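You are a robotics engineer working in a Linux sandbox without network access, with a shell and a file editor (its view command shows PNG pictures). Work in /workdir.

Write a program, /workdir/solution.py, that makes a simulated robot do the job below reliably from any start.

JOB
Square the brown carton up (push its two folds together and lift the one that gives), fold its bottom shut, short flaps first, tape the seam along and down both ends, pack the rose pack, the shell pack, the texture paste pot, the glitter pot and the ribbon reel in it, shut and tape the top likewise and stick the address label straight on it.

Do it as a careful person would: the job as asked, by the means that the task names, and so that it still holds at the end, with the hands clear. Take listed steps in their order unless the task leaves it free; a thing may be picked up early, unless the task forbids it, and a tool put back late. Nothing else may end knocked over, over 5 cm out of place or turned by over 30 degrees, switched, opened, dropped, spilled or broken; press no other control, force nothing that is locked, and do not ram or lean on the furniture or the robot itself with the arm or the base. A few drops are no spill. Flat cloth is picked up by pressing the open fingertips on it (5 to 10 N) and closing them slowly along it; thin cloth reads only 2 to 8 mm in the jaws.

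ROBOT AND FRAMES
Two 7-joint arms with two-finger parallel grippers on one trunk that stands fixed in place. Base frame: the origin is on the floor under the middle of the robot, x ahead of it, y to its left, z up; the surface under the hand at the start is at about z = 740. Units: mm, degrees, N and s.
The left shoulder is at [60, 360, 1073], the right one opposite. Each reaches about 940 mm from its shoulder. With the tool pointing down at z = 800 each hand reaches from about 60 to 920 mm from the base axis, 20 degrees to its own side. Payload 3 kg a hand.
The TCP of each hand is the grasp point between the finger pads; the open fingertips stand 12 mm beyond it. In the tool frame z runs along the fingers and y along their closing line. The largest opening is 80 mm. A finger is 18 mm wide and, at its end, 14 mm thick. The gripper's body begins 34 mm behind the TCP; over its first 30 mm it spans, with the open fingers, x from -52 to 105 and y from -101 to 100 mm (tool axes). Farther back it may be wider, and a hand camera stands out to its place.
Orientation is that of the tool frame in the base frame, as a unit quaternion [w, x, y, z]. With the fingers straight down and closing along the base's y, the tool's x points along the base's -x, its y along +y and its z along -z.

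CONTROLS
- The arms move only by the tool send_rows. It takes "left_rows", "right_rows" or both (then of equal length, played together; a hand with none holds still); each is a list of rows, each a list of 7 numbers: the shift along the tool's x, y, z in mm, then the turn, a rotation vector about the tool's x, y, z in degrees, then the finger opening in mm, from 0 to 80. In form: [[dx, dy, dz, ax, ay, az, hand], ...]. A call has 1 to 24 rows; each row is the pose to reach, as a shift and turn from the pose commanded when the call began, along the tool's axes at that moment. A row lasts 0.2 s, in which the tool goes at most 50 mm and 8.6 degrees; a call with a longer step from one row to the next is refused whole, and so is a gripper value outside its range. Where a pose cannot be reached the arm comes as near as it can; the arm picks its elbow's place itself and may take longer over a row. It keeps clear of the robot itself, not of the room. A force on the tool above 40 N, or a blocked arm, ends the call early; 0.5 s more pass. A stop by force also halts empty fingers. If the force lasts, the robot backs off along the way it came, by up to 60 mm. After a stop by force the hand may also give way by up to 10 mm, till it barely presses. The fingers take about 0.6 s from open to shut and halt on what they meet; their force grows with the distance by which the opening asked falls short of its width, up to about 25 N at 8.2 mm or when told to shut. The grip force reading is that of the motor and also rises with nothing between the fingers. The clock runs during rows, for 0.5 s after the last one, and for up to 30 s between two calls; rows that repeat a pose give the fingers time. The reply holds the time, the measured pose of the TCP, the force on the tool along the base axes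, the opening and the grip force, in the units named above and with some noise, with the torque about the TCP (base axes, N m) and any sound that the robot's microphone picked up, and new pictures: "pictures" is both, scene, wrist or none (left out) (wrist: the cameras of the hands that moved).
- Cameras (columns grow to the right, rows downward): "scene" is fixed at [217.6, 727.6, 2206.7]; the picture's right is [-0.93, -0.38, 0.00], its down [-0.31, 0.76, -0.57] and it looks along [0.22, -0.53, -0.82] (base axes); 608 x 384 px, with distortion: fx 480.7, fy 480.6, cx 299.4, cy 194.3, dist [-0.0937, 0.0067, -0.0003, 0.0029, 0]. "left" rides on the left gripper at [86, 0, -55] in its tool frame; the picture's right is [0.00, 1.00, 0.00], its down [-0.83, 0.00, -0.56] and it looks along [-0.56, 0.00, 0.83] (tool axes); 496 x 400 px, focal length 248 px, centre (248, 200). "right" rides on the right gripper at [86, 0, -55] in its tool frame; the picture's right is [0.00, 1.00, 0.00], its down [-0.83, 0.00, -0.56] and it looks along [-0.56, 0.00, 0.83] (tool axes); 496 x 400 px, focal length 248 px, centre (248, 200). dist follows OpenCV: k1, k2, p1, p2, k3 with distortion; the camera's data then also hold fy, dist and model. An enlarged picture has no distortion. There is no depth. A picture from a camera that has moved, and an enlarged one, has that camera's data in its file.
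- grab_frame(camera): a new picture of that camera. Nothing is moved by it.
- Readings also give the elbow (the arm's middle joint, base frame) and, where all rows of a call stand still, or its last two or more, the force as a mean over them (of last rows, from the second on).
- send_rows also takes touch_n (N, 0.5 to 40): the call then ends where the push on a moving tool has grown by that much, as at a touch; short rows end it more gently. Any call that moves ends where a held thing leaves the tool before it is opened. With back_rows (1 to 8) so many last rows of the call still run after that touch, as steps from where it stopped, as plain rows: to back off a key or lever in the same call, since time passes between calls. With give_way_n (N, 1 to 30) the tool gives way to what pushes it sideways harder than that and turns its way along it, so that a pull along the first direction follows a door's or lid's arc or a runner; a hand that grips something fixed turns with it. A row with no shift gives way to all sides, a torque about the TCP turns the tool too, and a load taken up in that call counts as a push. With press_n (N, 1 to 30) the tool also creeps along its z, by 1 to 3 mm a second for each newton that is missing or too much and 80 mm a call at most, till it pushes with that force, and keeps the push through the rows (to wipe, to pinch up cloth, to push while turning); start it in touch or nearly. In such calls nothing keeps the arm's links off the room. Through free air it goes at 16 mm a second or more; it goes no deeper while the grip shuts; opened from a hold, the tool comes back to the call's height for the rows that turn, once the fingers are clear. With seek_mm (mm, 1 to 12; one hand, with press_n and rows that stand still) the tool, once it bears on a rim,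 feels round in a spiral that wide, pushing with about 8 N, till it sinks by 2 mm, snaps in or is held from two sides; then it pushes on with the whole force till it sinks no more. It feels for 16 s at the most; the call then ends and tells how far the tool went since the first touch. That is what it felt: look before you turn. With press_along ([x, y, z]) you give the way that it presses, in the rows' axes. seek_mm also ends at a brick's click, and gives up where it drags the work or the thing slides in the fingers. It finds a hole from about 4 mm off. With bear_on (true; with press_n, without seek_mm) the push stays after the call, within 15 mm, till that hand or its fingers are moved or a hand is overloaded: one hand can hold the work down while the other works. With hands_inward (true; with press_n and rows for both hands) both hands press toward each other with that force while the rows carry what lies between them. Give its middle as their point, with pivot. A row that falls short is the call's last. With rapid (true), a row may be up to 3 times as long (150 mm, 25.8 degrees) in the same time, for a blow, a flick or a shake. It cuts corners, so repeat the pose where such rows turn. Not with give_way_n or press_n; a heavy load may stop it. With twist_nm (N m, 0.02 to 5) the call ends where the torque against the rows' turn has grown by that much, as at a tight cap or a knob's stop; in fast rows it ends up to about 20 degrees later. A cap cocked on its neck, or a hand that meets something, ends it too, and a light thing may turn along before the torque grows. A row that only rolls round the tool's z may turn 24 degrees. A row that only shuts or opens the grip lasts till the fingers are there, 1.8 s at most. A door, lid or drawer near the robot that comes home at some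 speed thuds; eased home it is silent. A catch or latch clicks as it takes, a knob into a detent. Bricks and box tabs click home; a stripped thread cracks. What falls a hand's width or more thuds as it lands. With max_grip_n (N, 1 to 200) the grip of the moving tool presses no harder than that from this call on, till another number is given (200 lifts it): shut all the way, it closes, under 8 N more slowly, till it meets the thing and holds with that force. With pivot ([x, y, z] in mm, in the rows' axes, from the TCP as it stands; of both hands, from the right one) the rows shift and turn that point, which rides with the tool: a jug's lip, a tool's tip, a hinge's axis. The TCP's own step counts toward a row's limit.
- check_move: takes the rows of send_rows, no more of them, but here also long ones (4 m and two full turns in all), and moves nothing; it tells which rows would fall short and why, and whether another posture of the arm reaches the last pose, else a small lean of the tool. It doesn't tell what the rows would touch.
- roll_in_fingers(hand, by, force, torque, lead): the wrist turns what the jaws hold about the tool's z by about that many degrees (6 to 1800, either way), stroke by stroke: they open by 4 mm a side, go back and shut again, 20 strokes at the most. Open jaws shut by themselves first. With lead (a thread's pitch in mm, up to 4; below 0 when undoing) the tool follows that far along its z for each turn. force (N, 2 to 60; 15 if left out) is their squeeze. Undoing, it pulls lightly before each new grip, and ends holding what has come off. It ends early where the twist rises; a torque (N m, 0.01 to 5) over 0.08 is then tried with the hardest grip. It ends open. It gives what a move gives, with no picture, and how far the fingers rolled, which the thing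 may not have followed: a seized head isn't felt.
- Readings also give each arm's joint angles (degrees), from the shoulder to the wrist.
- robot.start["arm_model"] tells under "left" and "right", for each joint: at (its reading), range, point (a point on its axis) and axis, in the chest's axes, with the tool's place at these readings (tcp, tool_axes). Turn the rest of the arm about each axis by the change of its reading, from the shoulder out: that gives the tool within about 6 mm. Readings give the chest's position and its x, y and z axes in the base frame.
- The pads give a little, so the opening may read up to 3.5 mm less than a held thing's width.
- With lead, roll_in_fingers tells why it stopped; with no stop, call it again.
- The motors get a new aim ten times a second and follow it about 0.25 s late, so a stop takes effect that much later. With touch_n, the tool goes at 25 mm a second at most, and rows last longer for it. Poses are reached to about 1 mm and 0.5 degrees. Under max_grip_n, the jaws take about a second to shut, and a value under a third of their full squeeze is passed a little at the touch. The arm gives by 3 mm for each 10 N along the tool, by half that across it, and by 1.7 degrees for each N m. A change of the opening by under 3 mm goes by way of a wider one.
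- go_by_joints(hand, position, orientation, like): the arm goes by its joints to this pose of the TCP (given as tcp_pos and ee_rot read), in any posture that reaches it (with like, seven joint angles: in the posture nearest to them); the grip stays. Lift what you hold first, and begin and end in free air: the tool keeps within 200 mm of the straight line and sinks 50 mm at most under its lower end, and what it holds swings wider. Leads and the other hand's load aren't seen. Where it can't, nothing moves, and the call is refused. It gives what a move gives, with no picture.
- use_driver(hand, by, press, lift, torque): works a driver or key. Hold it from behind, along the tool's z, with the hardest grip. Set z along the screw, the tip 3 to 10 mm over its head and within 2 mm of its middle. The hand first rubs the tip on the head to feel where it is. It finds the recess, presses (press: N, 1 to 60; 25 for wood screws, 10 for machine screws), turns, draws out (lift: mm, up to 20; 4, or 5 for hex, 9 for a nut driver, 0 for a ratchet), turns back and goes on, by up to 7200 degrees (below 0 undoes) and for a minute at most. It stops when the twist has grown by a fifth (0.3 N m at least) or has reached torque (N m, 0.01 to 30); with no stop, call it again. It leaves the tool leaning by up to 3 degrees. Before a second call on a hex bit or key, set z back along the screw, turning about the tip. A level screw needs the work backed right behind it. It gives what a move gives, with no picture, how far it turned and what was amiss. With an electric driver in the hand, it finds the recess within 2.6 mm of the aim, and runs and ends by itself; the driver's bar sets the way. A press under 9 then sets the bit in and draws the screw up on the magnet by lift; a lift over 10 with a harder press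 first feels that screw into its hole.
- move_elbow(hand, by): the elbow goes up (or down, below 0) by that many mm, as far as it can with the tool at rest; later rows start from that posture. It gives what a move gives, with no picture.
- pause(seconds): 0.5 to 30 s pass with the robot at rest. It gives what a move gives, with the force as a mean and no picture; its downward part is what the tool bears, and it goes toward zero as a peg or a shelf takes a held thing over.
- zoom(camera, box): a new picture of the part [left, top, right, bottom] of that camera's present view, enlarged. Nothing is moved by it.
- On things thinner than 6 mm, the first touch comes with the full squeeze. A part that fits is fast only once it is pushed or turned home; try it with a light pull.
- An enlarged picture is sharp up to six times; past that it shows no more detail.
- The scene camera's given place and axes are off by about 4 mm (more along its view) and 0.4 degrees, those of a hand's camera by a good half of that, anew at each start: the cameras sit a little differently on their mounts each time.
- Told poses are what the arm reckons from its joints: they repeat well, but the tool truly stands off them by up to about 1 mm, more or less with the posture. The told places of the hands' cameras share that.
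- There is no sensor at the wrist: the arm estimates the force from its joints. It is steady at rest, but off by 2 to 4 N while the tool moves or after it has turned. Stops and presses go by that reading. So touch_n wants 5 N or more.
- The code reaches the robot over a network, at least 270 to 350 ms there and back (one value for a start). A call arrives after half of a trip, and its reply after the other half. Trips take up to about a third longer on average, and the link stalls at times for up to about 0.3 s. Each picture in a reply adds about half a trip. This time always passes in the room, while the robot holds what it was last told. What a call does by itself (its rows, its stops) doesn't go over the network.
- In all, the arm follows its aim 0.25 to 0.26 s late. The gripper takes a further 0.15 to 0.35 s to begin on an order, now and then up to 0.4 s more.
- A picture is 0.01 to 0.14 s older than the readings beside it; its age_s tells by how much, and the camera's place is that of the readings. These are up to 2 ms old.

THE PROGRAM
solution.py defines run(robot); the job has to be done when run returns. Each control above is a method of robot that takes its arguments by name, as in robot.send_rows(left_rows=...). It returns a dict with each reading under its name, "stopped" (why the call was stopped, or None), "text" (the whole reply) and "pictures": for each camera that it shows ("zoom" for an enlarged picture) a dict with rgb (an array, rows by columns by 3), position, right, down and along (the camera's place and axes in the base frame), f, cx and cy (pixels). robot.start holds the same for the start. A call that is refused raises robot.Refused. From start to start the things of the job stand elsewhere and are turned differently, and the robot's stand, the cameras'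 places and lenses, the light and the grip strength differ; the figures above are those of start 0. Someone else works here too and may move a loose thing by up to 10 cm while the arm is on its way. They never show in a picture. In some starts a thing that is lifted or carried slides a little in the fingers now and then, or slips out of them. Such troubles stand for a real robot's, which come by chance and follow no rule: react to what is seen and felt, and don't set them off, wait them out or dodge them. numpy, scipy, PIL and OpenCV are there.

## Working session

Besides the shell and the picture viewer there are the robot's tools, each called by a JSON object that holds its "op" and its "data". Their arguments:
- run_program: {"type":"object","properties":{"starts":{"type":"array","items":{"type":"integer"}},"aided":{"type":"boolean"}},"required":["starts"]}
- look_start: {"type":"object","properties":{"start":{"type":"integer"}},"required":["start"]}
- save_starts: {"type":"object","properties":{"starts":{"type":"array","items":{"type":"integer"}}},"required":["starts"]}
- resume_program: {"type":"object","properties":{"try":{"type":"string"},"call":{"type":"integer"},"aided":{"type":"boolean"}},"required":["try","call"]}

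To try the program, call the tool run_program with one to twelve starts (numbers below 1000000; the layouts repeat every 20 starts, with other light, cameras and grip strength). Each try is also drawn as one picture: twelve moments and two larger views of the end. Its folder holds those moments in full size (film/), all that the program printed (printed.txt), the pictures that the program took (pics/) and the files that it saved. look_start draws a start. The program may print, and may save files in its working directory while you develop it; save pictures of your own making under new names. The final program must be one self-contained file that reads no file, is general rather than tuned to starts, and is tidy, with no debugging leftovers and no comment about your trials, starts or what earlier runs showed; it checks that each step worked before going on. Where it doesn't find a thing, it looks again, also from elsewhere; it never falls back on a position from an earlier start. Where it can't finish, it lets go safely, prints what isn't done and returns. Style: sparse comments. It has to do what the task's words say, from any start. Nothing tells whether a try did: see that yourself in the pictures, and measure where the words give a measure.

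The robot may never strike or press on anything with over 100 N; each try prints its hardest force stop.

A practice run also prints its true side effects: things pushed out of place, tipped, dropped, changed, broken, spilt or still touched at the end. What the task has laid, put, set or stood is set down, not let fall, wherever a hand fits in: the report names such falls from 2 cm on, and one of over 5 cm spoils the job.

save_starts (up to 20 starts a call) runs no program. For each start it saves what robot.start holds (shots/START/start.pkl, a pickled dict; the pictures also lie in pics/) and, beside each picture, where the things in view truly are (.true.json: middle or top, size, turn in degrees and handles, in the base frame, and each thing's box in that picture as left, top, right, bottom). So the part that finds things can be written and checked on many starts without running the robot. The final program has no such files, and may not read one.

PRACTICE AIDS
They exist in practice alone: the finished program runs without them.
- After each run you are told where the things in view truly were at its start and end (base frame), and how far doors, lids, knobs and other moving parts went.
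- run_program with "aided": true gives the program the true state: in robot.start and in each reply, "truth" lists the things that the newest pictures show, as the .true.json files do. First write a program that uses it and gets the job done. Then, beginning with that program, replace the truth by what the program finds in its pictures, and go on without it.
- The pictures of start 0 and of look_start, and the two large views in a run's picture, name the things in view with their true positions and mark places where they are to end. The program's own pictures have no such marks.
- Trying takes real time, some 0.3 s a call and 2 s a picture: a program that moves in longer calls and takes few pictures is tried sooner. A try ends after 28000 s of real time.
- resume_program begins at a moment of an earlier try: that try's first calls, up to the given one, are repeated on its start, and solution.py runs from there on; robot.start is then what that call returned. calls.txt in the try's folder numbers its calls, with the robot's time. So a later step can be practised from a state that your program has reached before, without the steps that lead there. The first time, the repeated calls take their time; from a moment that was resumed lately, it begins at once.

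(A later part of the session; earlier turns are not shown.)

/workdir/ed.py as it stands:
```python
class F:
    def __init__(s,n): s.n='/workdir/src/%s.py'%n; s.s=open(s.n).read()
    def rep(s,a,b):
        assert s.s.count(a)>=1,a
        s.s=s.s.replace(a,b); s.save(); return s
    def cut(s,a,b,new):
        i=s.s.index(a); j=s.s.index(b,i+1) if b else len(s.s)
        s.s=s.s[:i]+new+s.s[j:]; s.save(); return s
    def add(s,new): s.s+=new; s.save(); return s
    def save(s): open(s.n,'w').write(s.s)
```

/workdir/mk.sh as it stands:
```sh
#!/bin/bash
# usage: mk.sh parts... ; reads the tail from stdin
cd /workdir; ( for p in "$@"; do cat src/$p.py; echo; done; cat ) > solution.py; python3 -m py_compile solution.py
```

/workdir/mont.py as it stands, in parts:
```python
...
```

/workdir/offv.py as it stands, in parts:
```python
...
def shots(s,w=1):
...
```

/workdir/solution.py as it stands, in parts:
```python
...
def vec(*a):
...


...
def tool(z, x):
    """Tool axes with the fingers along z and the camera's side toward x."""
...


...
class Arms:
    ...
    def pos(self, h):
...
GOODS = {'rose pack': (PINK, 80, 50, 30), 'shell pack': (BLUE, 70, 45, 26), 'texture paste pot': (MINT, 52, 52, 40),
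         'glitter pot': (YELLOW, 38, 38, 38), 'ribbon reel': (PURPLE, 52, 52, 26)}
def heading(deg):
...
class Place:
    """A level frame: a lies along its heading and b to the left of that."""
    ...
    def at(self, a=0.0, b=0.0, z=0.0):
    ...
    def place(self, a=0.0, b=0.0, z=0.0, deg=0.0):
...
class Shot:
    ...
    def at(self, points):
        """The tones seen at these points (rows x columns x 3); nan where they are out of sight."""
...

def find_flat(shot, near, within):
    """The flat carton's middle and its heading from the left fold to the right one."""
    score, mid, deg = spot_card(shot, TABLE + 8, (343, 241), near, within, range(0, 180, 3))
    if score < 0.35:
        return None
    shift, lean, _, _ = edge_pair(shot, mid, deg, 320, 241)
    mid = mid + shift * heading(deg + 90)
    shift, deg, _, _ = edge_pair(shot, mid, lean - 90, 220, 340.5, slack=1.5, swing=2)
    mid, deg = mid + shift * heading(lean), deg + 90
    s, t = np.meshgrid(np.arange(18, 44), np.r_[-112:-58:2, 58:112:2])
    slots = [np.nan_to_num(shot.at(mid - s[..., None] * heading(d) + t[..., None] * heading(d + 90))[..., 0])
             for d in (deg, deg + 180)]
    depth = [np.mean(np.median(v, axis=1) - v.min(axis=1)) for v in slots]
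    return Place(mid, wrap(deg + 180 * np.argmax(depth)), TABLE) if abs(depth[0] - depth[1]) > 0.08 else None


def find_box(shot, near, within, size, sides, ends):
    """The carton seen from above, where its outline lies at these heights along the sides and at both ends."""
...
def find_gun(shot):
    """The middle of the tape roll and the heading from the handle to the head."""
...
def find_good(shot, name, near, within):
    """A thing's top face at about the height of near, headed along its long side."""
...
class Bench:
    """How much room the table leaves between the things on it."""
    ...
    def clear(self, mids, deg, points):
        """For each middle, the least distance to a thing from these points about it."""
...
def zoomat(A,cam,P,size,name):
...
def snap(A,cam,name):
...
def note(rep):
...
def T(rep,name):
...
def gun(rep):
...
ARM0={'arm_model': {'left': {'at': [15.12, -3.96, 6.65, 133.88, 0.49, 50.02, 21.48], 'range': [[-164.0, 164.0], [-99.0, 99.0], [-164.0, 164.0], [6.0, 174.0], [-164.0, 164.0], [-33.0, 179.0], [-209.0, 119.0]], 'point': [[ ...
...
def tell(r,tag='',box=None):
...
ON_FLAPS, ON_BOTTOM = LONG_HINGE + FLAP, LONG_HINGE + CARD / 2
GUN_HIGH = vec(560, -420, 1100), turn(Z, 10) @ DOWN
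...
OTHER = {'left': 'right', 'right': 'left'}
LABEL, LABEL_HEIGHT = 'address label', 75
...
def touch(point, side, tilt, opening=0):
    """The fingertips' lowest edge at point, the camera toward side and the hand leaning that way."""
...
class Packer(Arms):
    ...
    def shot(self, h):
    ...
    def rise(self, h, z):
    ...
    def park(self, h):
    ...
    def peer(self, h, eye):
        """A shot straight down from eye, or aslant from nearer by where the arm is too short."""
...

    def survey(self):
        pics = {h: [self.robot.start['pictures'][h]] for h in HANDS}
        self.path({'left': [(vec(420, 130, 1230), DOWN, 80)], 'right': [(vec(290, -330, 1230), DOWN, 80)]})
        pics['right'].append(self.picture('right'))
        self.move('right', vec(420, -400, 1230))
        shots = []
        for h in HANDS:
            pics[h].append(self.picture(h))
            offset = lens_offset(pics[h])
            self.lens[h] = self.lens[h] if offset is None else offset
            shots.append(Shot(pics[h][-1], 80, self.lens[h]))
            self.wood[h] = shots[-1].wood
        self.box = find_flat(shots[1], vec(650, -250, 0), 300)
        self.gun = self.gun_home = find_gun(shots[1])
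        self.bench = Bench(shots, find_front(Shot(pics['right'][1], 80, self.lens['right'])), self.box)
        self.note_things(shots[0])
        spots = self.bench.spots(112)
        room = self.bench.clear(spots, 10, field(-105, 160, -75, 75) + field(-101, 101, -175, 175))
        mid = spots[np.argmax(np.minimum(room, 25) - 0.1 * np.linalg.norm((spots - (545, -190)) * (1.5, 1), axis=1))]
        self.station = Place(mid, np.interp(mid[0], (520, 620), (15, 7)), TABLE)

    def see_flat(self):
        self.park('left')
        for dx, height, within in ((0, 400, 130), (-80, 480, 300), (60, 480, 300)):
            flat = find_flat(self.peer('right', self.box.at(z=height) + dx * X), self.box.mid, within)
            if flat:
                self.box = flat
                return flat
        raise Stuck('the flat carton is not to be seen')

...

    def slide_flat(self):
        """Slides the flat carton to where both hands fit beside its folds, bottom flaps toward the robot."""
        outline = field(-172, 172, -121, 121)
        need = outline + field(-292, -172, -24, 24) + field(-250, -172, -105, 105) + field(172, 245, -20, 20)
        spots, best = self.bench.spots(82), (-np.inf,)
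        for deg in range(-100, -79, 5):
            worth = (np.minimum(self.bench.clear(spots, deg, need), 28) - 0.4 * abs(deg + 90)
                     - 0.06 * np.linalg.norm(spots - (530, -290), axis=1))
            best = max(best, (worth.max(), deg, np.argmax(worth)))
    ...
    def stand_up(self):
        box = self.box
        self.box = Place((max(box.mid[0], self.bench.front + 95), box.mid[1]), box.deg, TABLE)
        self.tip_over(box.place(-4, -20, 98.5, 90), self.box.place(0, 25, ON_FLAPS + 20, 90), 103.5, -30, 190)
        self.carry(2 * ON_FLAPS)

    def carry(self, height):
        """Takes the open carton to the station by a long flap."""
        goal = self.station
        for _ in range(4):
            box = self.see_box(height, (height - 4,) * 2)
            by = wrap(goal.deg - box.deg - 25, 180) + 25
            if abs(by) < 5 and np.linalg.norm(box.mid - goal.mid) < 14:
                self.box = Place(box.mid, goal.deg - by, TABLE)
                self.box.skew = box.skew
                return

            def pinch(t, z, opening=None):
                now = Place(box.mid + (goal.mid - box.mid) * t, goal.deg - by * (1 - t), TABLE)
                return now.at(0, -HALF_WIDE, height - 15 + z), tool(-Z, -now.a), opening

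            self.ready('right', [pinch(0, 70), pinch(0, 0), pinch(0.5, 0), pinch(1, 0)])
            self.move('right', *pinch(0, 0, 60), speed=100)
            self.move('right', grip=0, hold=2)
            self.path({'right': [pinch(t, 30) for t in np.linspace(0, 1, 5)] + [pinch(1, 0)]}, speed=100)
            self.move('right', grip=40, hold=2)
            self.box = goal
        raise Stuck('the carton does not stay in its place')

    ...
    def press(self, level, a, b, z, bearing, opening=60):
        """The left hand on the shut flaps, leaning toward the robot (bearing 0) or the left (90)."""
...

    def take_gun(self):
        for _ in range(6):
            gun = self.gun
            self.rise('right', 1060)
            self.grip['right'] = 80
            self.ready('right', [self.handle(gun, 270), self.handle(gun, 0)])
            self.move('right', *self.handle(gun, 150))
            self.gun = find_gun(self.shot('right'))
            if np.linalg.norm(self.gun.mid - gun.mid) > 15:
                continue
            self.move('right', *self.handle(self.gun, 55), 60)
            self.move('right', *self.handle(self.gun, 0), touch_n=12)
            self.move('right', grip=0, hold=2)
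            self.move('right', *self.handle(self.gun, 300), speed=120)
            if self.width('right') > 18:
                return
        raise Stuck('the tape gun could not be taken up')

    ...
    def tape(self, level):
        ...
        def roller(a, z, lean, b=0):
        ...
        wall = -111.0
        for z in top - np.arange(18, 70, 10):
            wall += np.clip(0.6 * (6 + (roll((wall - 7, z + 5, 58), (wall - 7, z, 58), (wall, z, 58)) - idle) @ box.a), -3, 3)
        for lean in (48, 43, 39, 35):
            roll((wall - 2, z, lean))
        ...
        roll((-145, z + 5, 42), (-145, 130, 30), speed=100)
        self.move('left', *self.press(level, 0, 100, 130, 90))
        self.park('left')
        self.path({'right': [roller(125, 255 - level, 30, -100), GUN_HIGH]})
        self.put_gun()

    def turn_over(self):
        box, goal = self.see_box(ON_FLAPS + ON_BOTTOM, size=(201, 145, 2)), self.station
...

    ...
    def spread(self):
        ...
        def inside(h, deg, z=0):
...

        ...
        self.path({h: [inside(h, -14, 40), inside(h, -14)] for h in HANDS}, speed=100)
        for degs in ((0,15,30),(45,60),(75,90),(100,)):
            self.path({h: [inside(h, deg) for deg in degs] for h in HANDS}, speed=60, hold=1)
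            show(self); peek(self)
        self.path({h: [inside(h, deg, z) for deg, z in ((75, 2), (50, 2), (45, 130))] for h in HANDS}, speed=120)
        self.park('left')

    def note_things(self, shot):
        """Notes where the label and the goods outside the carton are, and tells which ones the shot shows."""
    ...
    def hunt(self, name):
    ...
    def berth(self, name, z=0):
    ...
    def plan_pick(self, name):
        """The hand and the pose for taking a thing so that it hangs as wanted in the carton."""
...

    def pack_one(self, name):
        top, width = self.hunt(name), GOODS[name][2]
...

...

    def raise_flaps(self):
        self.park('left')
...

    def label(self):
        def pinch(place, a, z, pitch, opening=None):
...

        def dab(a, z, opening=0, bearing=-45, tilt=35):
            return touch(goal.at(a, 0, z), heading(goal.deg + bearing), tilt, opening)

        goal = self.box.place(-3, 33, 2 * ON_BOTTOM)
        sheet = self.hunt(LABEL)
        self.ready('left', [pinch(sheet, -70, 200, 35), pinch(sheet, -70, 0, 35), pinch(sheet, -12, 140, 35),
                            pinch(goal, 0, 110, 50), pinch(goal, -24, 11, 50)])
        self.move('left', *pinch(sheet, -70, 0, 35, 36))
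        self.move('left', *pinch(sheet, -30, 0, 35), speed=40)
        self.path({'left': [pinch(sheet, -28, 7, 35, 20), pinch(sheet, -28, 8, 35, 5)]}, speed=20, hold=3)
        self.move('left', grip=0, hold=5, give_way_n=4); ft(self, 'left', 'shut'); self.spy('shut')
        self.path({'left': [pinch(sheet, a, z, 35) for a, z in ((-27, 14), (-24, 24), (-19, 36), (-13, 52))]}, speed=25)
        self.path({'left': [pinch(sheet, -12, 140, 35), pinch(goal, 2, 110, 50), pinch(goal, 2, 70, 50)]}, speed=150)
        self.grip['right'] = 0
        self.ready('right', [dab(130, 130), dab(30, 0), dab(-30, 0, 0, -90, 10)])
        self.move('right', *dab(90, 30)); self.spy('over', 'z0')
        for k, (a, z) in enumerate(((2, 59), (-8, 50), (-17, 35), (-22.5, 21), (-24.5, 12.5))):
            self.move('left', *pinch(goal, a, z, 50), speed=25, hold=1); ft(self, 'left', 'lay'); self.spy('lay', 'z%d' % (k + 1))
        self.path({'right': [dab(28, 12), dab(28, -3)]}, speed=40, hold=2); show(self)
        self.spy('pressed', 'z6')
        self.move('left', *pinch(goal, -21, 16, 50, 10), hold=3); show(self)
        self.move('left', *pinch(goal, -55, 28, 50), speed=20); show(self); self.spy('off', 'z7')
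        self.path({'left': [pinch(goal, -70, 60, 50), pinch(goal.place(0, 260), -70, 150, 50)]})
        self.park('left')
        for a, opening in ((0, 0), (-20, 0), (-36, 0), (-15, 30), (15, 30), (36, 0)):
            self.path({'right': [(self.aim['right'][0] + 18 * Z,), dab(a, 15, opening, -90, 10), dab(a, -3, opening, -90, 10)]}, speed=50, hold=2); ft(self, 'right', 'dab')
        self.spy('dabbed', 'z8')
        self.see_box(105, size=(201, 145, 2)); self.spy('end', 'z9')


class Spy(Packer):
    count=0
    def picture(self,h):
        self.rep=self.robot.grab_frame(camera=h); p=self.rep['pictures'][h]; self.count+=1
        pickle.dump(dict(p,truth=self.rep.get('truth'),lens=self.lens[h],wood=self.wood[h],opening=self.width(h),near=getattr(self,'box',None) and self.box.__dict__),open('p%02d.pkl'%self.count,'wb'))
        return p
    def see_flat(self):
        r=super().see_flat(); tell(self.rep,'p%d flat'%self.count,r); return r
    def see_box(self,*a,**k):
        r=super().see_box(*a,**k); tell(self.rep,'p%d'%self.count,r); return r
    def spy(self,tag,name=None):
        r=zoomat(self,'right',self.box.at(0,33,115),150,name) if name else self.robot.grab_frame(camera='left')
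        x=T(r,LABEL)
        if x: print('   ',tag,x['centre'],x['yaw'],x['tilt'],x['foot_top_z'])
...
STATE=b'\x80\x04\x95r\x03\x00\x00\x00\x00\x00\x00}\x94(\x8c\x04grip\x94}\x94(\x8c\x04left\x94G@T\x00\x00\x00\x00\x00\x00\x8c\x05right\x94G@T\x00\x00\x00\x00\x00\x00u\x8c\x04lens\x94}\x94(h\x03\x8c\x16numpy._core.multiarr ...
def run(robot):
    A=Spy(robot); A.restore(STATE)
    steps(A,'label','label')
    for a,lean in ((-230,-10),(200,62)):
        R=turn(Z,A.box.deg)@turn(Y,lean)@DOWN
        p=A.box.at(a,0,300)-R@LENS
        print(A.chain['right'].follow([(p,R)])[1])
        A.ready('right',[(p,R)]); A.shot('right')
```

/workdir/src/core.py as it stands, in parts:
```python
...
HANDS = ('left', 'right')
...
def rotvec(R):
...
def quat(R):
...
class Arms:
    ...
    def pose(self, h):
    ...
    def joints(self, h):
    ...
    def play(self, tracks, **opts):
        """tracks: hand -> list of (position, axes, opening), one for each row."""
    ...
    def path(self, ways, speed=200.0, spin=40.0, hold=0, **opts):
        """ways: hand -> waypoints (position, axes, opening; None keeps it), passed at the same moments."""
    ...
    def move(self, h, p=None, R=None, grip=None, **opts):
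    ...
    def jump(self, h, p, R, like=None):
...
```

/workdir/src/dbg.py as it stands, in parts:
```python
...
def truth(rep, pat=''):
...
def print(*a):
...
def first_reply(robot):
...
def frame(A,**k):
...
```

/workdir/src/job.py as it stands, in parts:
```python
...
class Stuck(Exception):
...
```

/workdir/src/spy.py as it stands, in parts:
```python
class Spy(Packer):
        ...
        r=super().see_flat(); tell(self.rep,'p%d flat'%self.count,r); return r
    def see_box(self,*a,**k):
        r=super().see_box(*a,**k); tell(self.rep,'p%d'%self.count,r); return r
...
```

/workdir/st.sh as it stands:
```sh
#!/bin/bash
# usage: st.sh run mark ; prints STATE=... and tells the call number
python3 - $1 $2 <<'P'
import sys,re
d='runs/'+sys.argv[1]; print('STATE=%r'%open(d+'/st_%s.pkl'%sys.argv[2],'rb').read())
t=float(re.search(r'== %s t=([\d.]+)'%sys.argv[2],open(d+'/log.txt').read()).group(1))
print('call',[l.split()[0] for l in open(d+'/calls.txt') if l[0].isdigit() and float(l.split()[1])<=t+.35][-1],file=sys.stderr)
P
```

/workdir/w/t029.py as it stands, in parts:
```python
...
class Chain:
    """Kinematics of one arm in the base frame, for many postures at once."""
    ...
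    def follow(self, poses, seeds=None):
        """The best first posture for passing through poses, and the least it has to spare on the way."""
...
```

```bash
cd /workdir; grep -B4 -A4 "left the" runs/010_start5/log.txt runs/020_start5/log.txt | cut -c1-260; sed -n 1,200p shots/0/pics/000_scene.true.json | tr -d ' \n' | cut -c1-1500; cat w/view.py
```

```text
runs/010_start5/log.txt- t=62 | l p[468. -17.4 860.6] F[0.3 0.5 -2.1] w0.0 | r p[513.7 -439.8 874.2] F[-4.4 -1.9 17.6] w41.1
runs/010_start5/log.txt-    kw=104 lw=76 rw=76 kbf=0 lbf=0 rbf=-0 fbf=0 ktf=0 rtf=-0 ftf=0 | carton [500.0, -313.0, 742.0] y-84.0 t0 | carton inside [455.0, -317.0, 813.0] y-84.0 tNone
runs/010_start5/log.txt- t=65 | r p[511.3 -415.1 880.3] F[-0.2 -2.4 15.3] w42.0
runs/010_start5/log.txt-    kw=93 lw=87 rw=87 kbf=0 lbf=0 rbf=-0 fbf=0 ktf=0 ltf=0 rtf=-0 ftf=0 | carton [500.0, -312.0, 742.0] y-84.0 t0 | carton inside [455.0, -317.0, 813.0] y-84.0 tNone
runs/010_start5/log.txt:   note: stopped in row 8 (right hand): the held thing left the tool; the commanded pose is now the measured one
runs/010_start5/log.txt- t=68 | r p[507.5 -370.4 879.4] F[0.4 0.7 5.2] w40.8
runs/010_start5/log.txt-    kw=74 lw=106 rw=106 kbf=0 lbf=0 rbf=-0 fbf=0 ktf=0 ltf=0 rtf=-0 ftf=0 | carton [500.0, -310.0, 742.0] y-84.0 t0 | carton inside [455.0, -314.0, 813.0] y-84.0 tNone
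runs/010_start5/log.txt- t=71 | r p[501.7 -331.2 853.6] F[-0.3 0.9 3.9] w40.5
runs/010_start5/log.txt-    kw=48 lw=132 rw=132 kbf=0 lbf=0 rbf=-0 fbf=0 ktf=0 ltf=0 rtf=-0 ftf=0 | carton [499.0, -321.0, 742.0] y-84.0 t0 | carton inside [455.0, -326.0, 813.0] y-84.0 tNone
--
runs/020_start5/log.txt-    carton [514.5 -284. 861.2] az 8.5 bottom dir [-0. 0. 100.] th 90 kb=43 lb=86 rb=86 fb=33
runs/020_start5/log.txt:   note: stopped in row 9 (right hand): the held thing left the tool; the commanded pose is now the measured one
runs/020_start5/log.txt-gun p [556.2 -640.3 941.2] F [-0.2, 1.5, 3.0] M [-0.46, -0.04, -0.12] w 0.0 21.7
runs/020_start5/log.txt- t=240 | l p[444.9 -294.5 1037.6] F[0.8 0.7 1. ] w0.0 q[54 38 16 73 -36 67 88] | r p[556.5 -640.2 939.5] F[0.4 1.9 2.2] w0.0 q[-12 14 -18 122 6 45 -25]
runs/020_start5/log.txt- p [443.5 -294.7 954.3] F [-1.0, 0.4, 4.7] M [-0.23, -0.18, 0.64] w 80.1 0.0
runs/020_start5/log.txt-    carton [514. -284.8 861.2] az 7.9 bottom dir [0. 0. 100.] th 90 kb=52 lb=87 rb=87 fb=51
{"time_s":0.0,"things":[{"name":"browncarton","centre":[626.0,-282.0,742.0],"size":[200.0,101.0,4.0],"yaw":-112.0,"tilt":0,"foot_top_z":[740.0,743.0]},{"name":"rosepack","centre":[578.0,126.0,761.0],"size":[80.0,50.0,30.0],"yaw":-101.0,"tilt":0,"foot_top_z":[746.0,776.0],"box":[256,260,282,285]},{"name":"browncartoninside","top":[585.0,-265.0,813.0],"size":[188.0,128.0],"yaw":-112.0},{"name":"shellpack","centre":[556.0,9.0,759.0],"size":[70.0,45.0,26.0],"yaw":-101.0,"tilt":0,"foot_top_z":[746.0,772.0]},{"name":"texturepastepot","centre":[670.0,129.0,766.0],"size":[52.0,52.0,40.0],"yaw":-101.0,"tilt":0,"foot_top_z":[746.0,786.0],"box":[235,251,251,269]},{"name":"glitterpot","centre":[655.0,51.0,765.0],"size":[38.0,38.0,38.0],"yaw":-101.0,"tilt":0,"foot_top_z":[746.0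,784.0]},{"name":"ribbonreel","centre":[640.0,-28.0,759.0],"size":[52.0,52.0,26.0],"yaw":-101.0,"tilt":0,"foot_top_z":[746.0,772.0]},{"name":"addresslabel","centre":[756.0,55.0,815.0],"size":[60.0,90.0,0.0],"yaw":-91.0,"tilt":0,"foot_top_z":[814.0,816.0],"box":[213,216,245,239]},{"name":"orderboard","centre":[611.0,59.0,743.0],"size":[230.0,170.0,6.0],"yaw":-101.0,"tilt":0,"foot_top_z":[740.0,746.0],"box":[229,234,293,291]},{"name":"browncartonbackbottomflap","centre":[494.0,-379.0,751.0],"handles":[[456.0,-399.0,751.0]],"moves":"turns","axis":[-0.37,-0.93,0.0],"pivot":[527.0,-393.0,751.0],"now":0.0,"shut_open":[90.0,0.0],"box":[320,149,368,188]},{"name":"browncartonbackwall","centre":[574.0,-412.0,751.0],"moves":"t
def view(A,h,eye,target,size,name):
    best=max(((A.chain[h].follow([(p+100*Z,R),(p,R)])[1],i,p,R) for i,(p,R) in enumerate([campose(eye,target,u) for u in (Z,-Z,X,-X)]) if R[2,2]<0.1))
    _,_,p,R=best
    A.rise(h,1020); A.ready(h,[(vec(p[0],p[1],max(1020,p[2])),R),(p,R)]); A.move(h,p,R); return zoomat(A,h,target,size,name)
```

```bash
cd /workdir; cp -r src src_old; python3 - <<'E'
from ed import F
c=F('core')
c.rep("import numpy as np\nimport cv2\n",'"""Squares, folds, tapes, packs, seals and labels a carton with two arms."""\nimport re\n\nimport cv2\nimport numpy as np\n')
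c.rep("class Arms:\n",'''class Stuck(Exception):
    """A step cannot be finished."""


class Slipped(Stuck):
    """A held thing has left the fingers."""


class Arms:
    """Moves of the two hands, given in the base frame."""

''')
c.rep("Chain(first_reply(robot), h)","Chain(robot.start, h)")
c.rep("for h in HANDS}\n\n    def pose","for h in HANDS}\n        self.taken_at = {}\n\n    def pose")
c.cut("    def play(","    def path(",'''    def play(self, tracks, **opts):
        """tracks: hand -> list of (position, axes, opening), one for each row. Tells whether a touch ended them."""
        for a in range(0, len(next(iter(tracks.values()))), 24):
            rows = {}
            for h, track in tracks.items():
                p0, R0 = self.aim[h]
                rows[h + '_rows'] = [[*map(float, R0.T @ (p - p0)), *map(float, rotvec(R0.T @ R)), float(g)]
                                     for p, R, g in track[a:a + 24]]
            self.last = self.robot.send_rows(**rows, **opts)
            why, short = self.last['stopped'] or '', 'out of reach' in self.last['text']
            for h, track in tracks.items():
                p, R, self.grip[h] = track[a:a + 24][-1]
                self.aim[h] = self.pose(h) if why or short else (p, R)
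            if 'as was asked' in why:
                return True
            if 'left the tool' in why:
                if any(h + ' hand' in why for h in self.taken_at):
                    raise Slipped(why)
                done = a + int(re.search(r'row (\\d+)', why).group(1)) - 1
                return self.path({h: track[done:] for h, track in tracks.items()}, **opts)
            if why or short:
                raise Stuck(why or 'a pose is out of reach')
        return False

''')
c.cut("    def jump(",None,'''    def jump(self, h, p, R, like):
        self.last = self.robot.go_by_joints(hand=h, position=[*map(float, p)], orientation=quat(R), like=[*map(float, like)])
        self.aim[h] = self.pose(h)
        why = self.last['stopped']
        if why:
            raise Slipped(why) if 'left the tool' in why else Stuck(why)

    def ready(self, h, poses):
        """Goes to the first of these poses, in free air, in a posture that serves for all of them."""
        q, best = self.chain[h].follow(poses)
        _, spare = self.chain[h].follow([self.pose(h)] + list(poses), self.joints(h)[None])
        self.aim[h] = self.pose(h)
        if spare >= min(best - 2, 10) and spare > 0:
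            self.move(h, *poses[0][:2], speed=240)
        else:
            self.jump(h, *poses[0][:2], q)
''')
F('kin').rep("return first[k], spare[k], q[k]","return first[k], spare[k]")
s=F('see')
s.rep("    print('     box score %.2f edges %.2f %.2f size %.0f %.0f' % (score, one, other, length, width))\n","")
s.rep("shift, deg, length, other = edge_pair","shift, deg, _, _ = edge_pair")
j=F('job')
j.rep("class Stuck(Exception):\n    pass\n\n\n","")
import re
t=j.s
t=re.sub(r"; (ft|show|peek|truth|tell|print)\((?:[^()]|\([^()]*\))*\)","",t)
t=re.sub(r"; self\.spy\((?:[^()]|\([^()]*\))*\)","",t)
t=re.sub(r"(?m)^ +(ft|show|peek|truth|tell|print|self\.spy)\(.*\n","",t)
j.s=t; j.save()
E
diff src_old/job.py src/job.py | grep '^>' 
```

```text
>         self.move(h, grip=0, hold=2)
>         self.move(h, *self.berth(name, -8), speed=40, hold=2)
>         self.shot(h)
>         self.shot(h)
>         self.move('left', grip=0, hold=5, give_way_n=4)
>         self.move('right', *dab(90, 30))
>             self.move('left', *pinch(goal, a, z, 50), speed=25, hold=1)
>         self.path({'right': [dab(28, 12), dab(28, -3)]}, speed=40, hold=2)
>         self.move('left', *pinch(goal, -21, 16, 50, 10), hold=3)
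>         self.move('left', *pinch(goal, -55, 28, 50), speed=20)
>             self.path({'right': [(self.aim['right'][0] + 18 * Z,), dab(a, 15, opening, -90, 10), dab(a, -3, opening, -90, 10)]}, speed=50, hold=2)
>         self.see_box(105, size=(201, 145, 2))
```

```bash
cd /workdir; python3 - <<'E'
from ed import F
c=F('core')
c.rep("import re\n","import re\nfrom contextlib import suppress\n")
c.rep("""                if any(h + ' hand' in why for h in self.taken_at):
                    raise Slipped(why)
""","""                self.check_hold()
""")
c.rep("""        why = self.last['stopped']
        if why:
            raise Slipped(why) if 'left the tool' in why else Stuck(why)
""","""        self.check_hold()
        if self.last['stopped']:
            raise Stuck(self.last['stopped'])
""")
c.rep("    def play(","""    def check_hold(self):
        if self.taken_at and 'left the tool' in (self.last['stopped'] or ''):
            self.taken_at.clear()
            raise Slipped('a thing slipped out of the fingers')

    def play(""")
j=F('job')
j.rep("""        self.box = find_flat(shots[1], vec(650, -250, 0), 300)
        self.gun = self.gun_home = find_gun(shots[1])
""","""        self.box = find_flat(shots[1]) or self.search('flat carton', find_flat, -280)
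        self.gun = find_gun(shots[1]) or self.search('tape gun', find_gun, -540)
""")
F('see').rep("def find_flat(shot, near, within):","def find_flat(shot, near=vec(650, -250, 0), within=300):")
j.rep("    def survey(self):","""    def search(self, what, find, y):
        for x, aside in ((580, 0), (470, -90), (680, -90), (680, 70), (470, 70)):
            found = find(self.peer('right', vec(x, y + aside, 1220)))
            if found:
                return found
        raise Stuck('the %s is not to be seen' % what)

    def survey(self):""")
j.cut("    def see_box(","    def slide_flat",'''    def see_box(self, sides, ends=None, size=(206, 152, 14), h='right'):
        """Finds the carton from above; sides and ends are the heights of its outline."""
        for height, within in ((240, 110), (240, 110), (330, 200), (240, 110), (240, 110)):
            self.view = self.peer(h, self.box.at(z=sides + height))
            box = find_box(self.view, self.box, within, size, sides, ends or (sides, sides))
            if box:
                moved, self.box = np.linalg.norm(box.mid - self.box.mid), box
                if moved < 35:
                    return box
        raise Stuck('the carton does not look as it should')

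''')
j.rep("""            self.path({'right': [pinch(t, 30) for t in np.linspace(0, 1, 5)] + [pinch(1, 0)]}, speed=100)
""","""            if self.width('right') > 1:
                self.path({'right': [pinch(t, 30) for t in np.linspace(0, 1, 5)] + [pinch(1, 0)]}, speed=100)
""")
j.cut("    def take_gun(","        box = self.box\n\n        def roller",'''    def put_back(self, h):
        if h in self.taken_at:
            p, R = self.taken_at[h]
            self.rise(h, 1040)
            self.ready(h, [(vec(p[0], p[1], 1060), R), (p, R)])
            self.move(h, p + 25 * Z, speed=150)
            self.move(h, p - 5 * Z, touch_n=7, speed=15)
            del self.taken_at[h]
            self.move(h, grip=min(self.width(h) + 25, 80), hold=2)
            self.move(h, p + 250 * Z)

    def take_gun(self):
        def handle(z, opening=None):
            return self.gun.at(-75, -27, 29 + z), tool(-Z, -self.gun.a), opening

        for _ in range(6):
            self.rise('right', 1060)
            self.grip['right'] = 80
            self.ready('right', [handle(270), handle(0)])
            self.move('right', *handle(150))
            self.gun = find_gun(self.shot('right')) or self.search('tape gun', find_gun, -540)
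            if np.linalg.norm(self.pos('right') - handle(150)[0]) > 20:
                continue
            self.move('right', *handle(55, 60))
            if self.move('right', *handle(0), touch_n=12):
                continue
            self.move('right', grip=0, hold=2)
            if self.width('right') > 18:
                self.gun_home = self.taken_at['right'] = self.gun_home or handle(0)[:2]
                self.move('right', *handle(300), speed=120)
                return
        raise Stuck('the tape gun could not be taken up')

    def tape(self, level):
        self.gun_home, rolled = None, False
        for _ in range(4):
            with suppress(Slipped):
                self.take_gun()
                if not rolled:
                    away = self.roll_tape(level)
                    rolled = True
                    self.move('left', *self.press(level, 0, 100, 130, 90))
                    self.park('left')
                    self.path({'right': away})
                self.put_back('right')
                self.see_box(level + ON_BOTTOM, size=(201, 145, 2))
                for a in (-190, 190):
                    self.peer('right', self.box.at(a, 0, level + ON_BOTTOM + 330))
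                return
        raise Stuck('the tape gun keeps slipping')

    def roll_tape(self, level):
        """Rolls the tape up the far end, along the seam and down the near end, cuts it, and tells the way back."""
''')
j.cut("        self.move('left', *self.press(level, 0, 100, 130, 90))\n        self.park('left')\n        self.path({'right': [roller","    def turn_over","""        return [roller(125, 255 - level, 30, -100), GUN_HIGH]

""")
j.rep("""        for degs in ((0,15,30),(45,60),(75,90),(100,)):
            self.path({h: [inside(h, deg) for deg in degs] for h in HANDS}, speed=60, hold=1)
""","""        self.path({h: [inside(h, deg) for deg in (0, 15, 30, 45, 60, 75, 90, 100)] for h in HANDS}, speed=60, hold=1)
""")
j.cut("    def pack_one(","    def raise_flaps",'''    def take(self, name):
        """Takes a thing up and tells the hand, or None if the thing was not where it had been seen."""
        top, width = self.hunt(name), GOODS[name][2]
        h, poses = self.plan_pick(name)
        p, R = poses[2]
        self.park(OTHER[h])
        self.grip[h] = 80
        self.ready(h, poses)
        self.move(h, *poses[1])
        now = find_good(self.shot(h), name, top.mid, 120)
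        if not now or np.linalg.norm(now.mid - top.mid) > 14:
            return None
        on_top = now.mid - R @ vec(-9 * np.sign(R[2, 0]), 0, 12)
        self.path({h: [(on_top + 50 * Z, R, 0), (on_top + 6 * Z,)]}, speed=100, hold=1)
        if not self.move(h, on_top - 12 * Z, touch_n=6, speed=10):
            return None
        p = p + now.mid - top.mid + Z * min(self.pos(h)[2] - on_top[2], 0)
        self.path({h: [(on_top + 15 * Z,), (p + 26 * Z, R, width + 14)]}, speed=100, hold=3)
        if self.move(h, p, touch_n=10):
            return None
        self.move(h, grip=0, hold=2)
        if abs(self.width(h) + 1.5 - width) > 5:
            self.move(h, grip=width + 14, hold=2)
            return None
        self.taken_at[h] = p, R
        self.move(h, p + 230 * Z, speed=150)
        return h

    def stow(self, h, name):
        self.move(h, *self.berth(name, 190), speed=150)
        self.shot(h)
        self.move(h, *self.berth(name, 50), speed=100)
        self.move(h, *self.berth(name, -8), speed=40, hold=2)
        self.shot(h)
        del self.taken_at[h]
        self.move(h, grip=GOODS[name][2] + 8, hold=3)
        self.move(h, *self.berth(name, 190))

    def see_spread(self, h='right'):
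        self.park(OTHER[h])
        self.see_box(148, (170, 170), (206, 256, 8), h)

    def pack(self, name):
        for _ in range(6):
            with suppress(Slipped):
                h = self.take(name)
                if h:
                    self.stow(h, name)
                    self.see_spread(h)
                    self.packed.append(name)
                    del self.things[name]
                    return
        raise Stuck('the %s could not be packed' % name)

''')
j.rep("""for h in HANDS}, speed=120)
        self.park('left')

    def note_things""","""for h in HANDS}, speed=120)
        self.see_spread()

    def note_things""")
j.rep("""        self.park('left')
        self.see_box(148, (170, 170), (206, 256, 8))
""","""        self.see_spread()
""")
j.cut("        goal = self.box.place(-3, 33",None,'''        goal = self.box.place(-3, 33, 2 * ON_BOTTOM)
        sheet = self.hunt(LABEL)
        self.ready('left', [pinch(sheet, -70, 200, 35), pinch(sheet, -70, 0, 35), pinch(sheet, -12, 140, 35),
                            pinch(goal, 0, 110, 50), pinch(goal, -24, 11, 50)])
        self.move('left', *pinch(sheet, -70, 70, 35))
        self.shot('left')
        self.move('left', *pinch(sheet, -70, 0, 35, 36), speed=100)
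        self.move('left', *pinch(sheet, -30, 0, 35), speed=40)
        self.path({'left': [pinch(sheet, -28, 7, 35, 20), pinch(sheet, -28, 8, 35, 5)]}, speed=20, hold=3)
        self.move('left', grip=0, hold=5, give_way_n=4)
        self.path({'left': [pinch(sheet, a, z, 35) for a, z in ((-27, 14), (-24, 24), (-19, 36), (-13, 52))]}, speed=25)
        self.path({'left': [pinch(sheet, -12, 140, 35), pinch(goal, 2, 110, 50), pinch(goal, 2, 70, 50)]}, speed=150)
        self.grip['right'] = 0
        self.ready('right', [dab(130, 130), dab(30, 0), dab(-30, 0, 0, -90, 0)])
        self.move('right', *dab(100, 70))
        self.shot('right')
        self.path({'left': [pinch(goal, a, z, 50) for a, z in ((2, 59), (-8, 50), (-17, 35), (-22.5, 21), (-24.5, 12.5))]},
                  speed=25, hold=1)
        self.path({'right': [dab(60, 25), dab(28, 8)]}, speed=80)
        self.move('right', *dab(28, -3), speed=15, hold=2)
        self.move('left', *pinch(goal, -21, 16, 50, 10), hold=3)
        self.move('left', *pinch(goal, -55, 28, 50), speed=20)
        self.path({'left': [pinch(goal, -70, 60, 50), pinch(goal.place(0, 260), -70, 150, 50)]})
        self.park('left')
        for a, b in ((0, 14), (-30, 14), (-30, -14), (0, -14), (30, -14), (30, 14)):
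            self.path({'right': [(self.aim['right'][0] + 14 * Z,), dab(a, 6, b, -90, 0)]}, speed=80, hold=1)
            self.move('right', *dab(a, -3, b, -90, 0), speed=12, hold=2)
        self.see_box(105, size=(201, 145, 2))

    def clear_hands(self):
        for h in HANDS * 2:
            with suppress(Stuck, self.robot.Refused):
                self.put_back(h)
                self.park(h)

    def steps(self):
        return [('finding the carton and the tape gun', self.survey),
                ('laying the carton ready', self.slide_flat),
                ('squaring it up', self.square),
                ('standing it up', self.stand_up),
                ('folding the bottom', self.fold, ON_FLAPS),
                ('taping the bottom', self.tape, ON_FLAPS),
                ('turning it over', self.turn_over),
                ('opening the top', self.spread),
                *[('packing the ' + name, self.pack, name) for name in GOODS],
                ('raising the top flaps', self.raise_flaps),
                ('folding the top', self.fold, ON_BOTTOM),
                ('taping the top', self.tape, ON_BOTTOM),
                ('sticking the label on', self.label)]
''')
j.rep("""        def dab(a, z, opening=0, bearing=-45, tilt=35):
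            return touch(goal.at(a, 0, z), heading(goal.deg + bearing), tilt, opening)""","""        def dab(a, z, b=0, bearing=-45, tilt=35):
            return touch(goal.at(a, b, z), heading(goal.deg + bearing), tilt)""")
open('src/main.py','w').write('''
def run(robot):
    packer = Packer(robot)
    steps = packer.steps()
    for k, (_, step, *args) in enumerate(steps):
        try:
            step(*args)
        except (Stuck, robot.Refused) as why:
            print('Stopped: %s. Not done: %s.' % (why, ', '.join(name for name, *_ in steps[k:])))
            break
    packer.clear_hands()
''')
open('src/spy.py','w').write('''
import traceback
NAMES='survey slide square stand fold1 tape1 flip spread rose shell paste glitter reel lift fold2 tape2 label'.split()
class Link:
    def __init__(s,robot):
        s.r=robot; s.Refused=robot.Refused; s.start=dict(robot.start); s.n=0
        if 'arm_model' not in s.start: s.start.update(ARM0)
    def __getattr__(s,k):
        def f(**a):
            r=getattr(s.r,k)(**a); s.n+=1
            if k in('send_rows','go_by_joints','move_elbow'):
                st=[x for x in traceback.extract_stack()[:-1] if x.name not in('play','path','move','steps','run','<module>','_run_code','_run_module_as_main')]
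                t='%d t%.0f %s'%(s.n,r['time'],'/'.join(x.name for x in st[-3:])+':%d'%st[-1].lineno if st else '')+(' JUMP' if k!='send_rows' else '')
                for h in HANDS:
                    if h+'_rows' in a or a.get('hand')==h:
                        t+=' | %s %s F%s w%.1f'%(h[0],np.round(r[h+'_tcp_pos']).astype(int),np.round(r.get(h+'_mean force',r[h+'_force'])).astype(int),r[h+'_grip_width'])
                print('  .',t); note(r)
            return r
        return f
class Spy(Packer):
    count=0
    def __init__(self,robot):
        super().__init__(Link(robot)); self.where={}
    def picture(self,h):
        self.rep=self.robot.grab_frame(camera=h); p=self.rep['pictures'][h]; self.count+=1
        st=[x.name for x in traceback.extract_stack()[:-1] if x.name not in('steps','run','<module>','_run_code','_run_module_as_main','shot','peer')]
        pickle.dump(dict(p,truth=self.rep.get('truth'),lens=self.lens[h],wood=self.wood[h],opening=self.width(h),hand=h,step=self.step,by=st,poses={k:self.pose(k) for k in HANDS},near=getattr(self,'box',None) and self.box.__dict__),open('p%02d.pkl'%self.count,'wb'))
        print('  p%d'%self.count,h,'/'.join(st))
        for x in self.rep.get('truth') or []:
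            if x['name'] in list(GOODS)+[LABEL,'teal tape gun','order board','label feeder','carton leaflet']:
                c=np.array(x['centre']); o=self.where.get(x['name'])
                if o is not None and np.linalg.norm(c-o)>4: print('    moved',x['name'],o,'->',c,x['yaw'],x['tilt'],x['foot_top_z'])
                self.where[x['name']]=c
        return p
    def see_flat(self):
        r=super().see_flat(); tell(self.rep,'flat',r); return r
    def see_box(self,*a,**k):
        r=super().see_box(*a,**k); tell(self.rep,'w%.0f'%r.width,r); return r
    def spy(self,tag,name=None):
        r=zoomat(self,'right',self.box.at(0,33,115),150,name) if name else self.robot.grab_frame(camera='left')
        x=T(r,LABEL)
        if x: print('   ',tag,x['centre'],x['yaw'],x['tilt'],x['foot_top_z'])
    def mark(self,name):
        print('==',name,'t=%.1f'%self.last['time'])
        d={k:(('P',v.mid.tolist(),float(v.deg),float(v.skew)) if isinstance(v,Place) else v) for k,v in self.__dict__.items() if k in ('lens','wood','box','gun','packed','station','grip')}
        d['things']={k:(v.mid.tolist(),float(v.deg)) for k,v in self.things.items()}
        d['front']=self.bench.front
        pickle.dump(d,open('st_%s.pkl'%name,'wb'))
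    def restore(self,b):
        d=pickle.loads(b); self.bench=Bench.__new__(Bench); self.bench.front=d.pop('front')
        self.things={k:Place(m,g,m[2]) for k,(m,g) in d.pop('things',{}).items()}
        for k,v in d.items(): setattr(self,k,Place(v[1],v[2],v[1][2]) if isinstance(v,tuple) else v)
        self.box.skew=d['box'][3]; self.step='x'
def steps(A,a='survey',b='label'):
    for name,(_,f,*k) in list(zip(NAMES,A.steps()))[NAMES.index(a):NAMES.index(b)+1]:
        A.step=name
        try: f(*k)
        except Exception as e:
            print('FAILED',name,repr(e),'/'.join('%s:%d'%(x.name,x.lineno) for x in traceback.extract_tb(e.__traceback__)[1:]))
            for c in ('scene','left','right'): tell(snap(A,c,'f0'+c))
            return False
        A.mark(name)
    return True
''')
E
./mk.sh core kin see job dbg spy <<'E'
def run(robot):
    A=Spy(robot)
    if steps(A): A.clear_hands()
E
python3 -m pyflakes solution.py 2>&1 | head
```

```text
python3.13: No module named pyflakes
```

{"op": "run_program", "data": {"starts": [1], "aided": true}}

```text
start 1: the program ran to its end; ended at 68 s after 38 calls; force stops 1, the hardest at 40 N; side effects: ck carton back is still touched; ck carton left is still touched; picture: runs/050_start1/film.png
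truly, at the start (base frame, mm): brown carton middle [657.0, -148.0, 742.0], turned -114.0 degrees; rose pack middle [599.0, 88.0, 761.0], turned 86.0 degrees; brown carton inside top [616.0, -130.0, 813.0], turned -114.0 degrees; shell pack middle [607.0, 208.0, 759.0], turned 86.0 degrees; texture paste pot middle [507.0, 74.0, 766.0], turned 86.0 degrees; glitter pot middle [513.0, 154.0, 765.0], turned 86.0 degrees; ribbon reel middle [518.0, 234.0, 759.0], turned 86.0 degrees; address label middle [708.0, 75.0, 815.0], turned -83.0 degrees; brown carton back wall middle [600.0, -276.0, 751.0], turned to 178.0 degrees (shut 90.0, open 0.0); brown carton back bottom flap middle [521.0, -241.0, 751.0], turned to 0.0 degrees (shut 90.0, open 0.0); brown carton right wall middle [588.0, -304.0, 744.0], turned to 2.0 degrees (shut 90.0, open 0.0); brown carton front bottom flap middle [578.0, -113.0, 742.0], turned to 0.0 degrees (shut 90.0, open 0.0); brown carton left wall middle [669.0, -121.0, 748.0], turned to 2.0 degrees (shut 90.0, open 0.0); brown carton right bottom flap middle [512.0, -270.0, 744.0], turned to -0.0 degrees (shut 90.0, open 0.0); brown carton left bottom flap middle [594.0, -87.0, 748.0], turned to 0.0 degrees (shut 90.0, open 0.0); brown carton back top flap middle [679.0, -311.0, 751.0], turned to 0.0 degrees (shut 90.0, open 0.0)
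truly, at the end (base frame, mm): brown carton middle [530.0, -199.0, 745.0], turned -89.0 degrees; brown carton inside top [486.0, -198.0, 816.0], turned -89.0 degrees; address label middle [708.0, 75.0, 815.0], turned -83.0 degrees; brown carton right wall middle [532.0, -364.0, 775.0], turned to 21.0 degrees (shut 90.0, open 0.0); brown carton back wall middle [532.0, -328.0, 802.0], turned to 159.0 degrees (shut 90.0, open 0.0); brown carton left wall middle [530.0, -163.0, 772.0], turned to 21.0 degrees (shut 90.0, open 0.0); brown carton right bottom flap middle [450.0, -365.0, 774.0], turned to -0.0 degrees (shut 90.0, open 0.0); brown carton left bottom flap middle [447.0, -164.0, 772.0], turned to 0.0 degrees (shut 90.0, open 0.0); brown carton back bottom flap middle [445.0, -329.0, 802.0], turned to 0.0 degrees (shut 90.0, open 0.0); brown carton back top flap middle [618.0, -327.0, 802.0], turned to 0.0 degrees (shut 90.0, open 0.0); brown carton left top flap middle [612.0, -162.0, 772.0], turned to 0.0 degrees (shut 90.0, open 0.0); brown carton front bottom flap middle [444.0, -200.0, 745.0], turned to 0.1 degrees (shut 90.0, open 0.0); brown carton front top flap middle [616.0, -198.0, 745.0], turned to 0.1 degrees (shut 90.0, open 0.0); teal tape gun middle [625.0, -584.0, 769.0], turned 15.0 degrees; order board middle [558.0, 151.0, 743.0], turned 86.0 degrees; label feeder middle [746.0, 79.0, 777.0], turned -83.0 degrees
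truly, parts that move: brown carton back wall turns from 90 (shut) to 0 (open) degrees: 178 at the start, 159 to 178 on the way, 159 at the end; brown carton back bottom flap turns from 90 (shut) to 0 (open) degrees: 0 at the start, 0 to 0 on the way, 0 at the end; brown carton right wall turns from 90 (shut) to 0 (open) degrees: 2 at the start, 2 to 21 on the way, 21 at the end; brown carton front bottom flap turns from 90 (shut) to 0 (open) degrees: 0 at the start, 0 to 0.1 on the way, 0.1 at the end; brown carton left wall turns from 90 (shut) to 0 (open) degrees: 2 at the start, 2 to 21 on the way, 21 at the end; brown carton right bottom flap turns from 90 (shut) to 0 (open) degrees: -0 at the start, -0 to -0 on the way, -0 at the end; brown carton left bottom flap turns from 90 (shut) to 0 (open) degrees: 0 at the start, 0 to 0 on the way, 0 at the end; brown carton back top flap turns from 90 (shut) to 0 (open) degrees: 0 at the start, 0 to 0 on the way, 0 at the end
```

```bash
cd /workdir; cut -c1-170 runs/050_start1/log.txt | tail -32
```

```text
  . 12 t23 slide_flat:655 | r [528 -302 764] F[0 0 5] w80.0
  . 13 t24 slide_flat:656 | r [526 -303 812] F[0 0 -1] w80.0
  . 14 t27 see_flat/peer/rise:557 | r [525 -302 1055] F[0 0 0] w80.0
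  . 15 t29 see_flat/peer/ready:148 | r [682 -215 1056] F[-2 -1 -1] w80.0
  p5 right slide_flat/see_flat/see_flat
     flat true [530. -281. 746.] az -94 up -0.00 th 2 ERR [1.3 -4.2] 0.2 skew 0.0
  . 17 t33 slide_flat/ready:148 | r [530 -300 841] F[0 -1 -1] w80.0
  . 18 t34 slide_flat:652 | r [530 -300 772] F[-1 -1 1] w80.0
  . 19 t36 slide_flat:653 | r [530 -300 764] F[1 0 1] w80.0
  . 20 t38 slide_flat:655 | r [528 -303 764] F[0 -1 5] w80.0
  . 21 t39 slide_flat:656 | r [528 -303 812] F[1 1 0] w80.0
  . 22 t41 see_flat/peer/rise:557 | r [528 -303 1054] F[2 0 -1] w80.0
  . 23 t43 see_flat/peer/ready:148 | r [586 -285 1055] F[1 1 -2] w80.0
  p6 right slide_flat/see_flat/see_flat
     flat true [527. -283. 746.] az -88 up 0.00 th 2 ERR [-4.4 -3.9] 0.4 skew 0.0
== slide t=42.8
  . 25 t46 square/ready:148 | r [529 -438 871] F[2 0 1] w80.0
  . 26 t49 square/ready:148 | l [516 -100 863] F[-2 3 -1] w80.0
  . 27 t51 square:676 | l [516 -100 764] F[-2 2 0] w0.0 | r [529 -440 768] F[1 0 1] w69.9
  . 28 t53 square:677 | l [517 -99 753] F[0 1 0] w0.0
  . 29 t54 square:679 | l [515 -100 754] F[0 1 0] w0.0
  . 30 t57 square:680 | r [528 -415 767] F[0 -2 -2] w70.3
  . 31 t59 square:683 | r [528 -406 769] F[1 -19 -1] w74.4
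  . 32 t61 square:686 | l [517 -90 753] F[-2 22 5] w0.0 | r [528 -403 769] F[1 -25 0] w75.7
  . 33 t62 square:686 | l [517 -89 753] F[-2 22 6] w0.0 | r [528 -402 779] F[1 -26 1] w75.7
  . 34 t64 square:686 | l [517 -89 753] F[-2 22 5] w0.0 | r [528 -399 798] F[1 -21 3] w74.5
  . 35 t66 square:686 | l [517 -88 754] F[-1 5 -1] w2.7 | r [529 -399 821] F[1 -6 0] w63.7
   note: stopped in row 6 (left hand): the force on the tool passed its limit at 40 N (the readings are from after the stop); the commanded pose is now the measured one
FAILED square Stuck('stopped in row 6 (left hand): the force on the tool passed its limit at 40 N (the readings are from after the stop); the commanded pose is now the me
      true [531. -264. 773.] az -89 up 0.00 th 21 
      true [531. -264. 773.] az -89 up -0.00 th 21 
      true [531. -264. 773.] az -89 up -0.00 th 21 
```

```bash
cd /workdir; python3 mont.py -c2 runs/050_start1/f0left.png runs/050_start1/f0right.png
```

```text
(992, 400)
```

View /workdir/w/a.png

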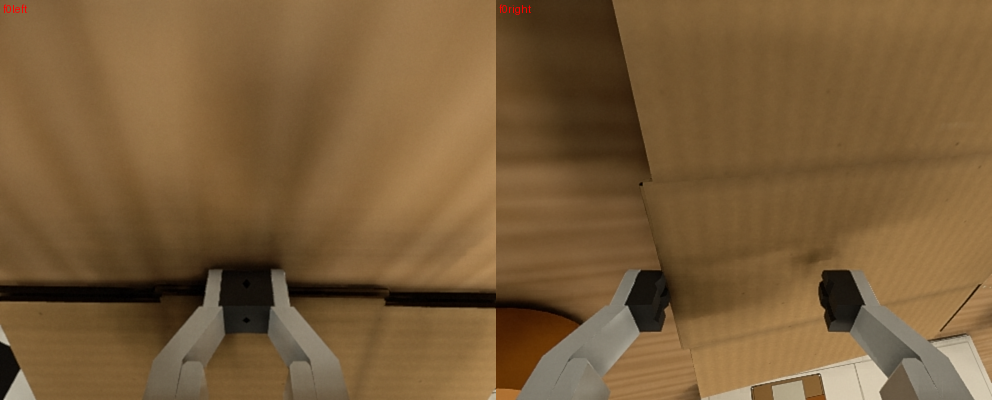

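```bash
cd /workdir; sed -n 30,40p runs/050_start1/calls.txt; (./st.sh 050_start1 slide; cat <<'E'
def run(robot):
    A=Spy(robot); A.restore(STATE)
    P=A.path
    def path(ways,**k):
        if len(ways)==2 and k.get('speed')==30 and ways['right'][0][0][2]>805:
            a={h:(*A.aim[h],A.grip[h]) for h in HANDS}
            for t in (.25,.5,.75,1):
                w={}
                for h in HANDS:
                    p,R,g=ways[h][0]; p0,R0,g0=a[h]
                    w[h]=[(p0+(p-p0)*t,R0@Rot.from_rotvec(Rot.from_matrix(R0.T@R).as_rotvec()*t).as_matrix(),g)]
                P(w,**k); A.count+=1
                r=zoomat(A,'left',A.pos('left')-10*Z,60,'z%02d'%A.count); truth(r,'brown carton left wall'); print(T(r,'brown carton'))
            return
        return P(ways,**k)
    A.path=path
    steps(A,'square','square')
E
) | ./mk.sh core kin see job dbg spy
```

```text
30 57.3 s send_rows
31 59.4 s send_rows
32 60.6 s send_rows
33 62.1 s send_rows
34 64.0 s send_rows
35 65.9 s send_rows
36 66.2 s grab_frame
37 66.9 s grab_frame
38 67.6 s grab_framecall 24
```

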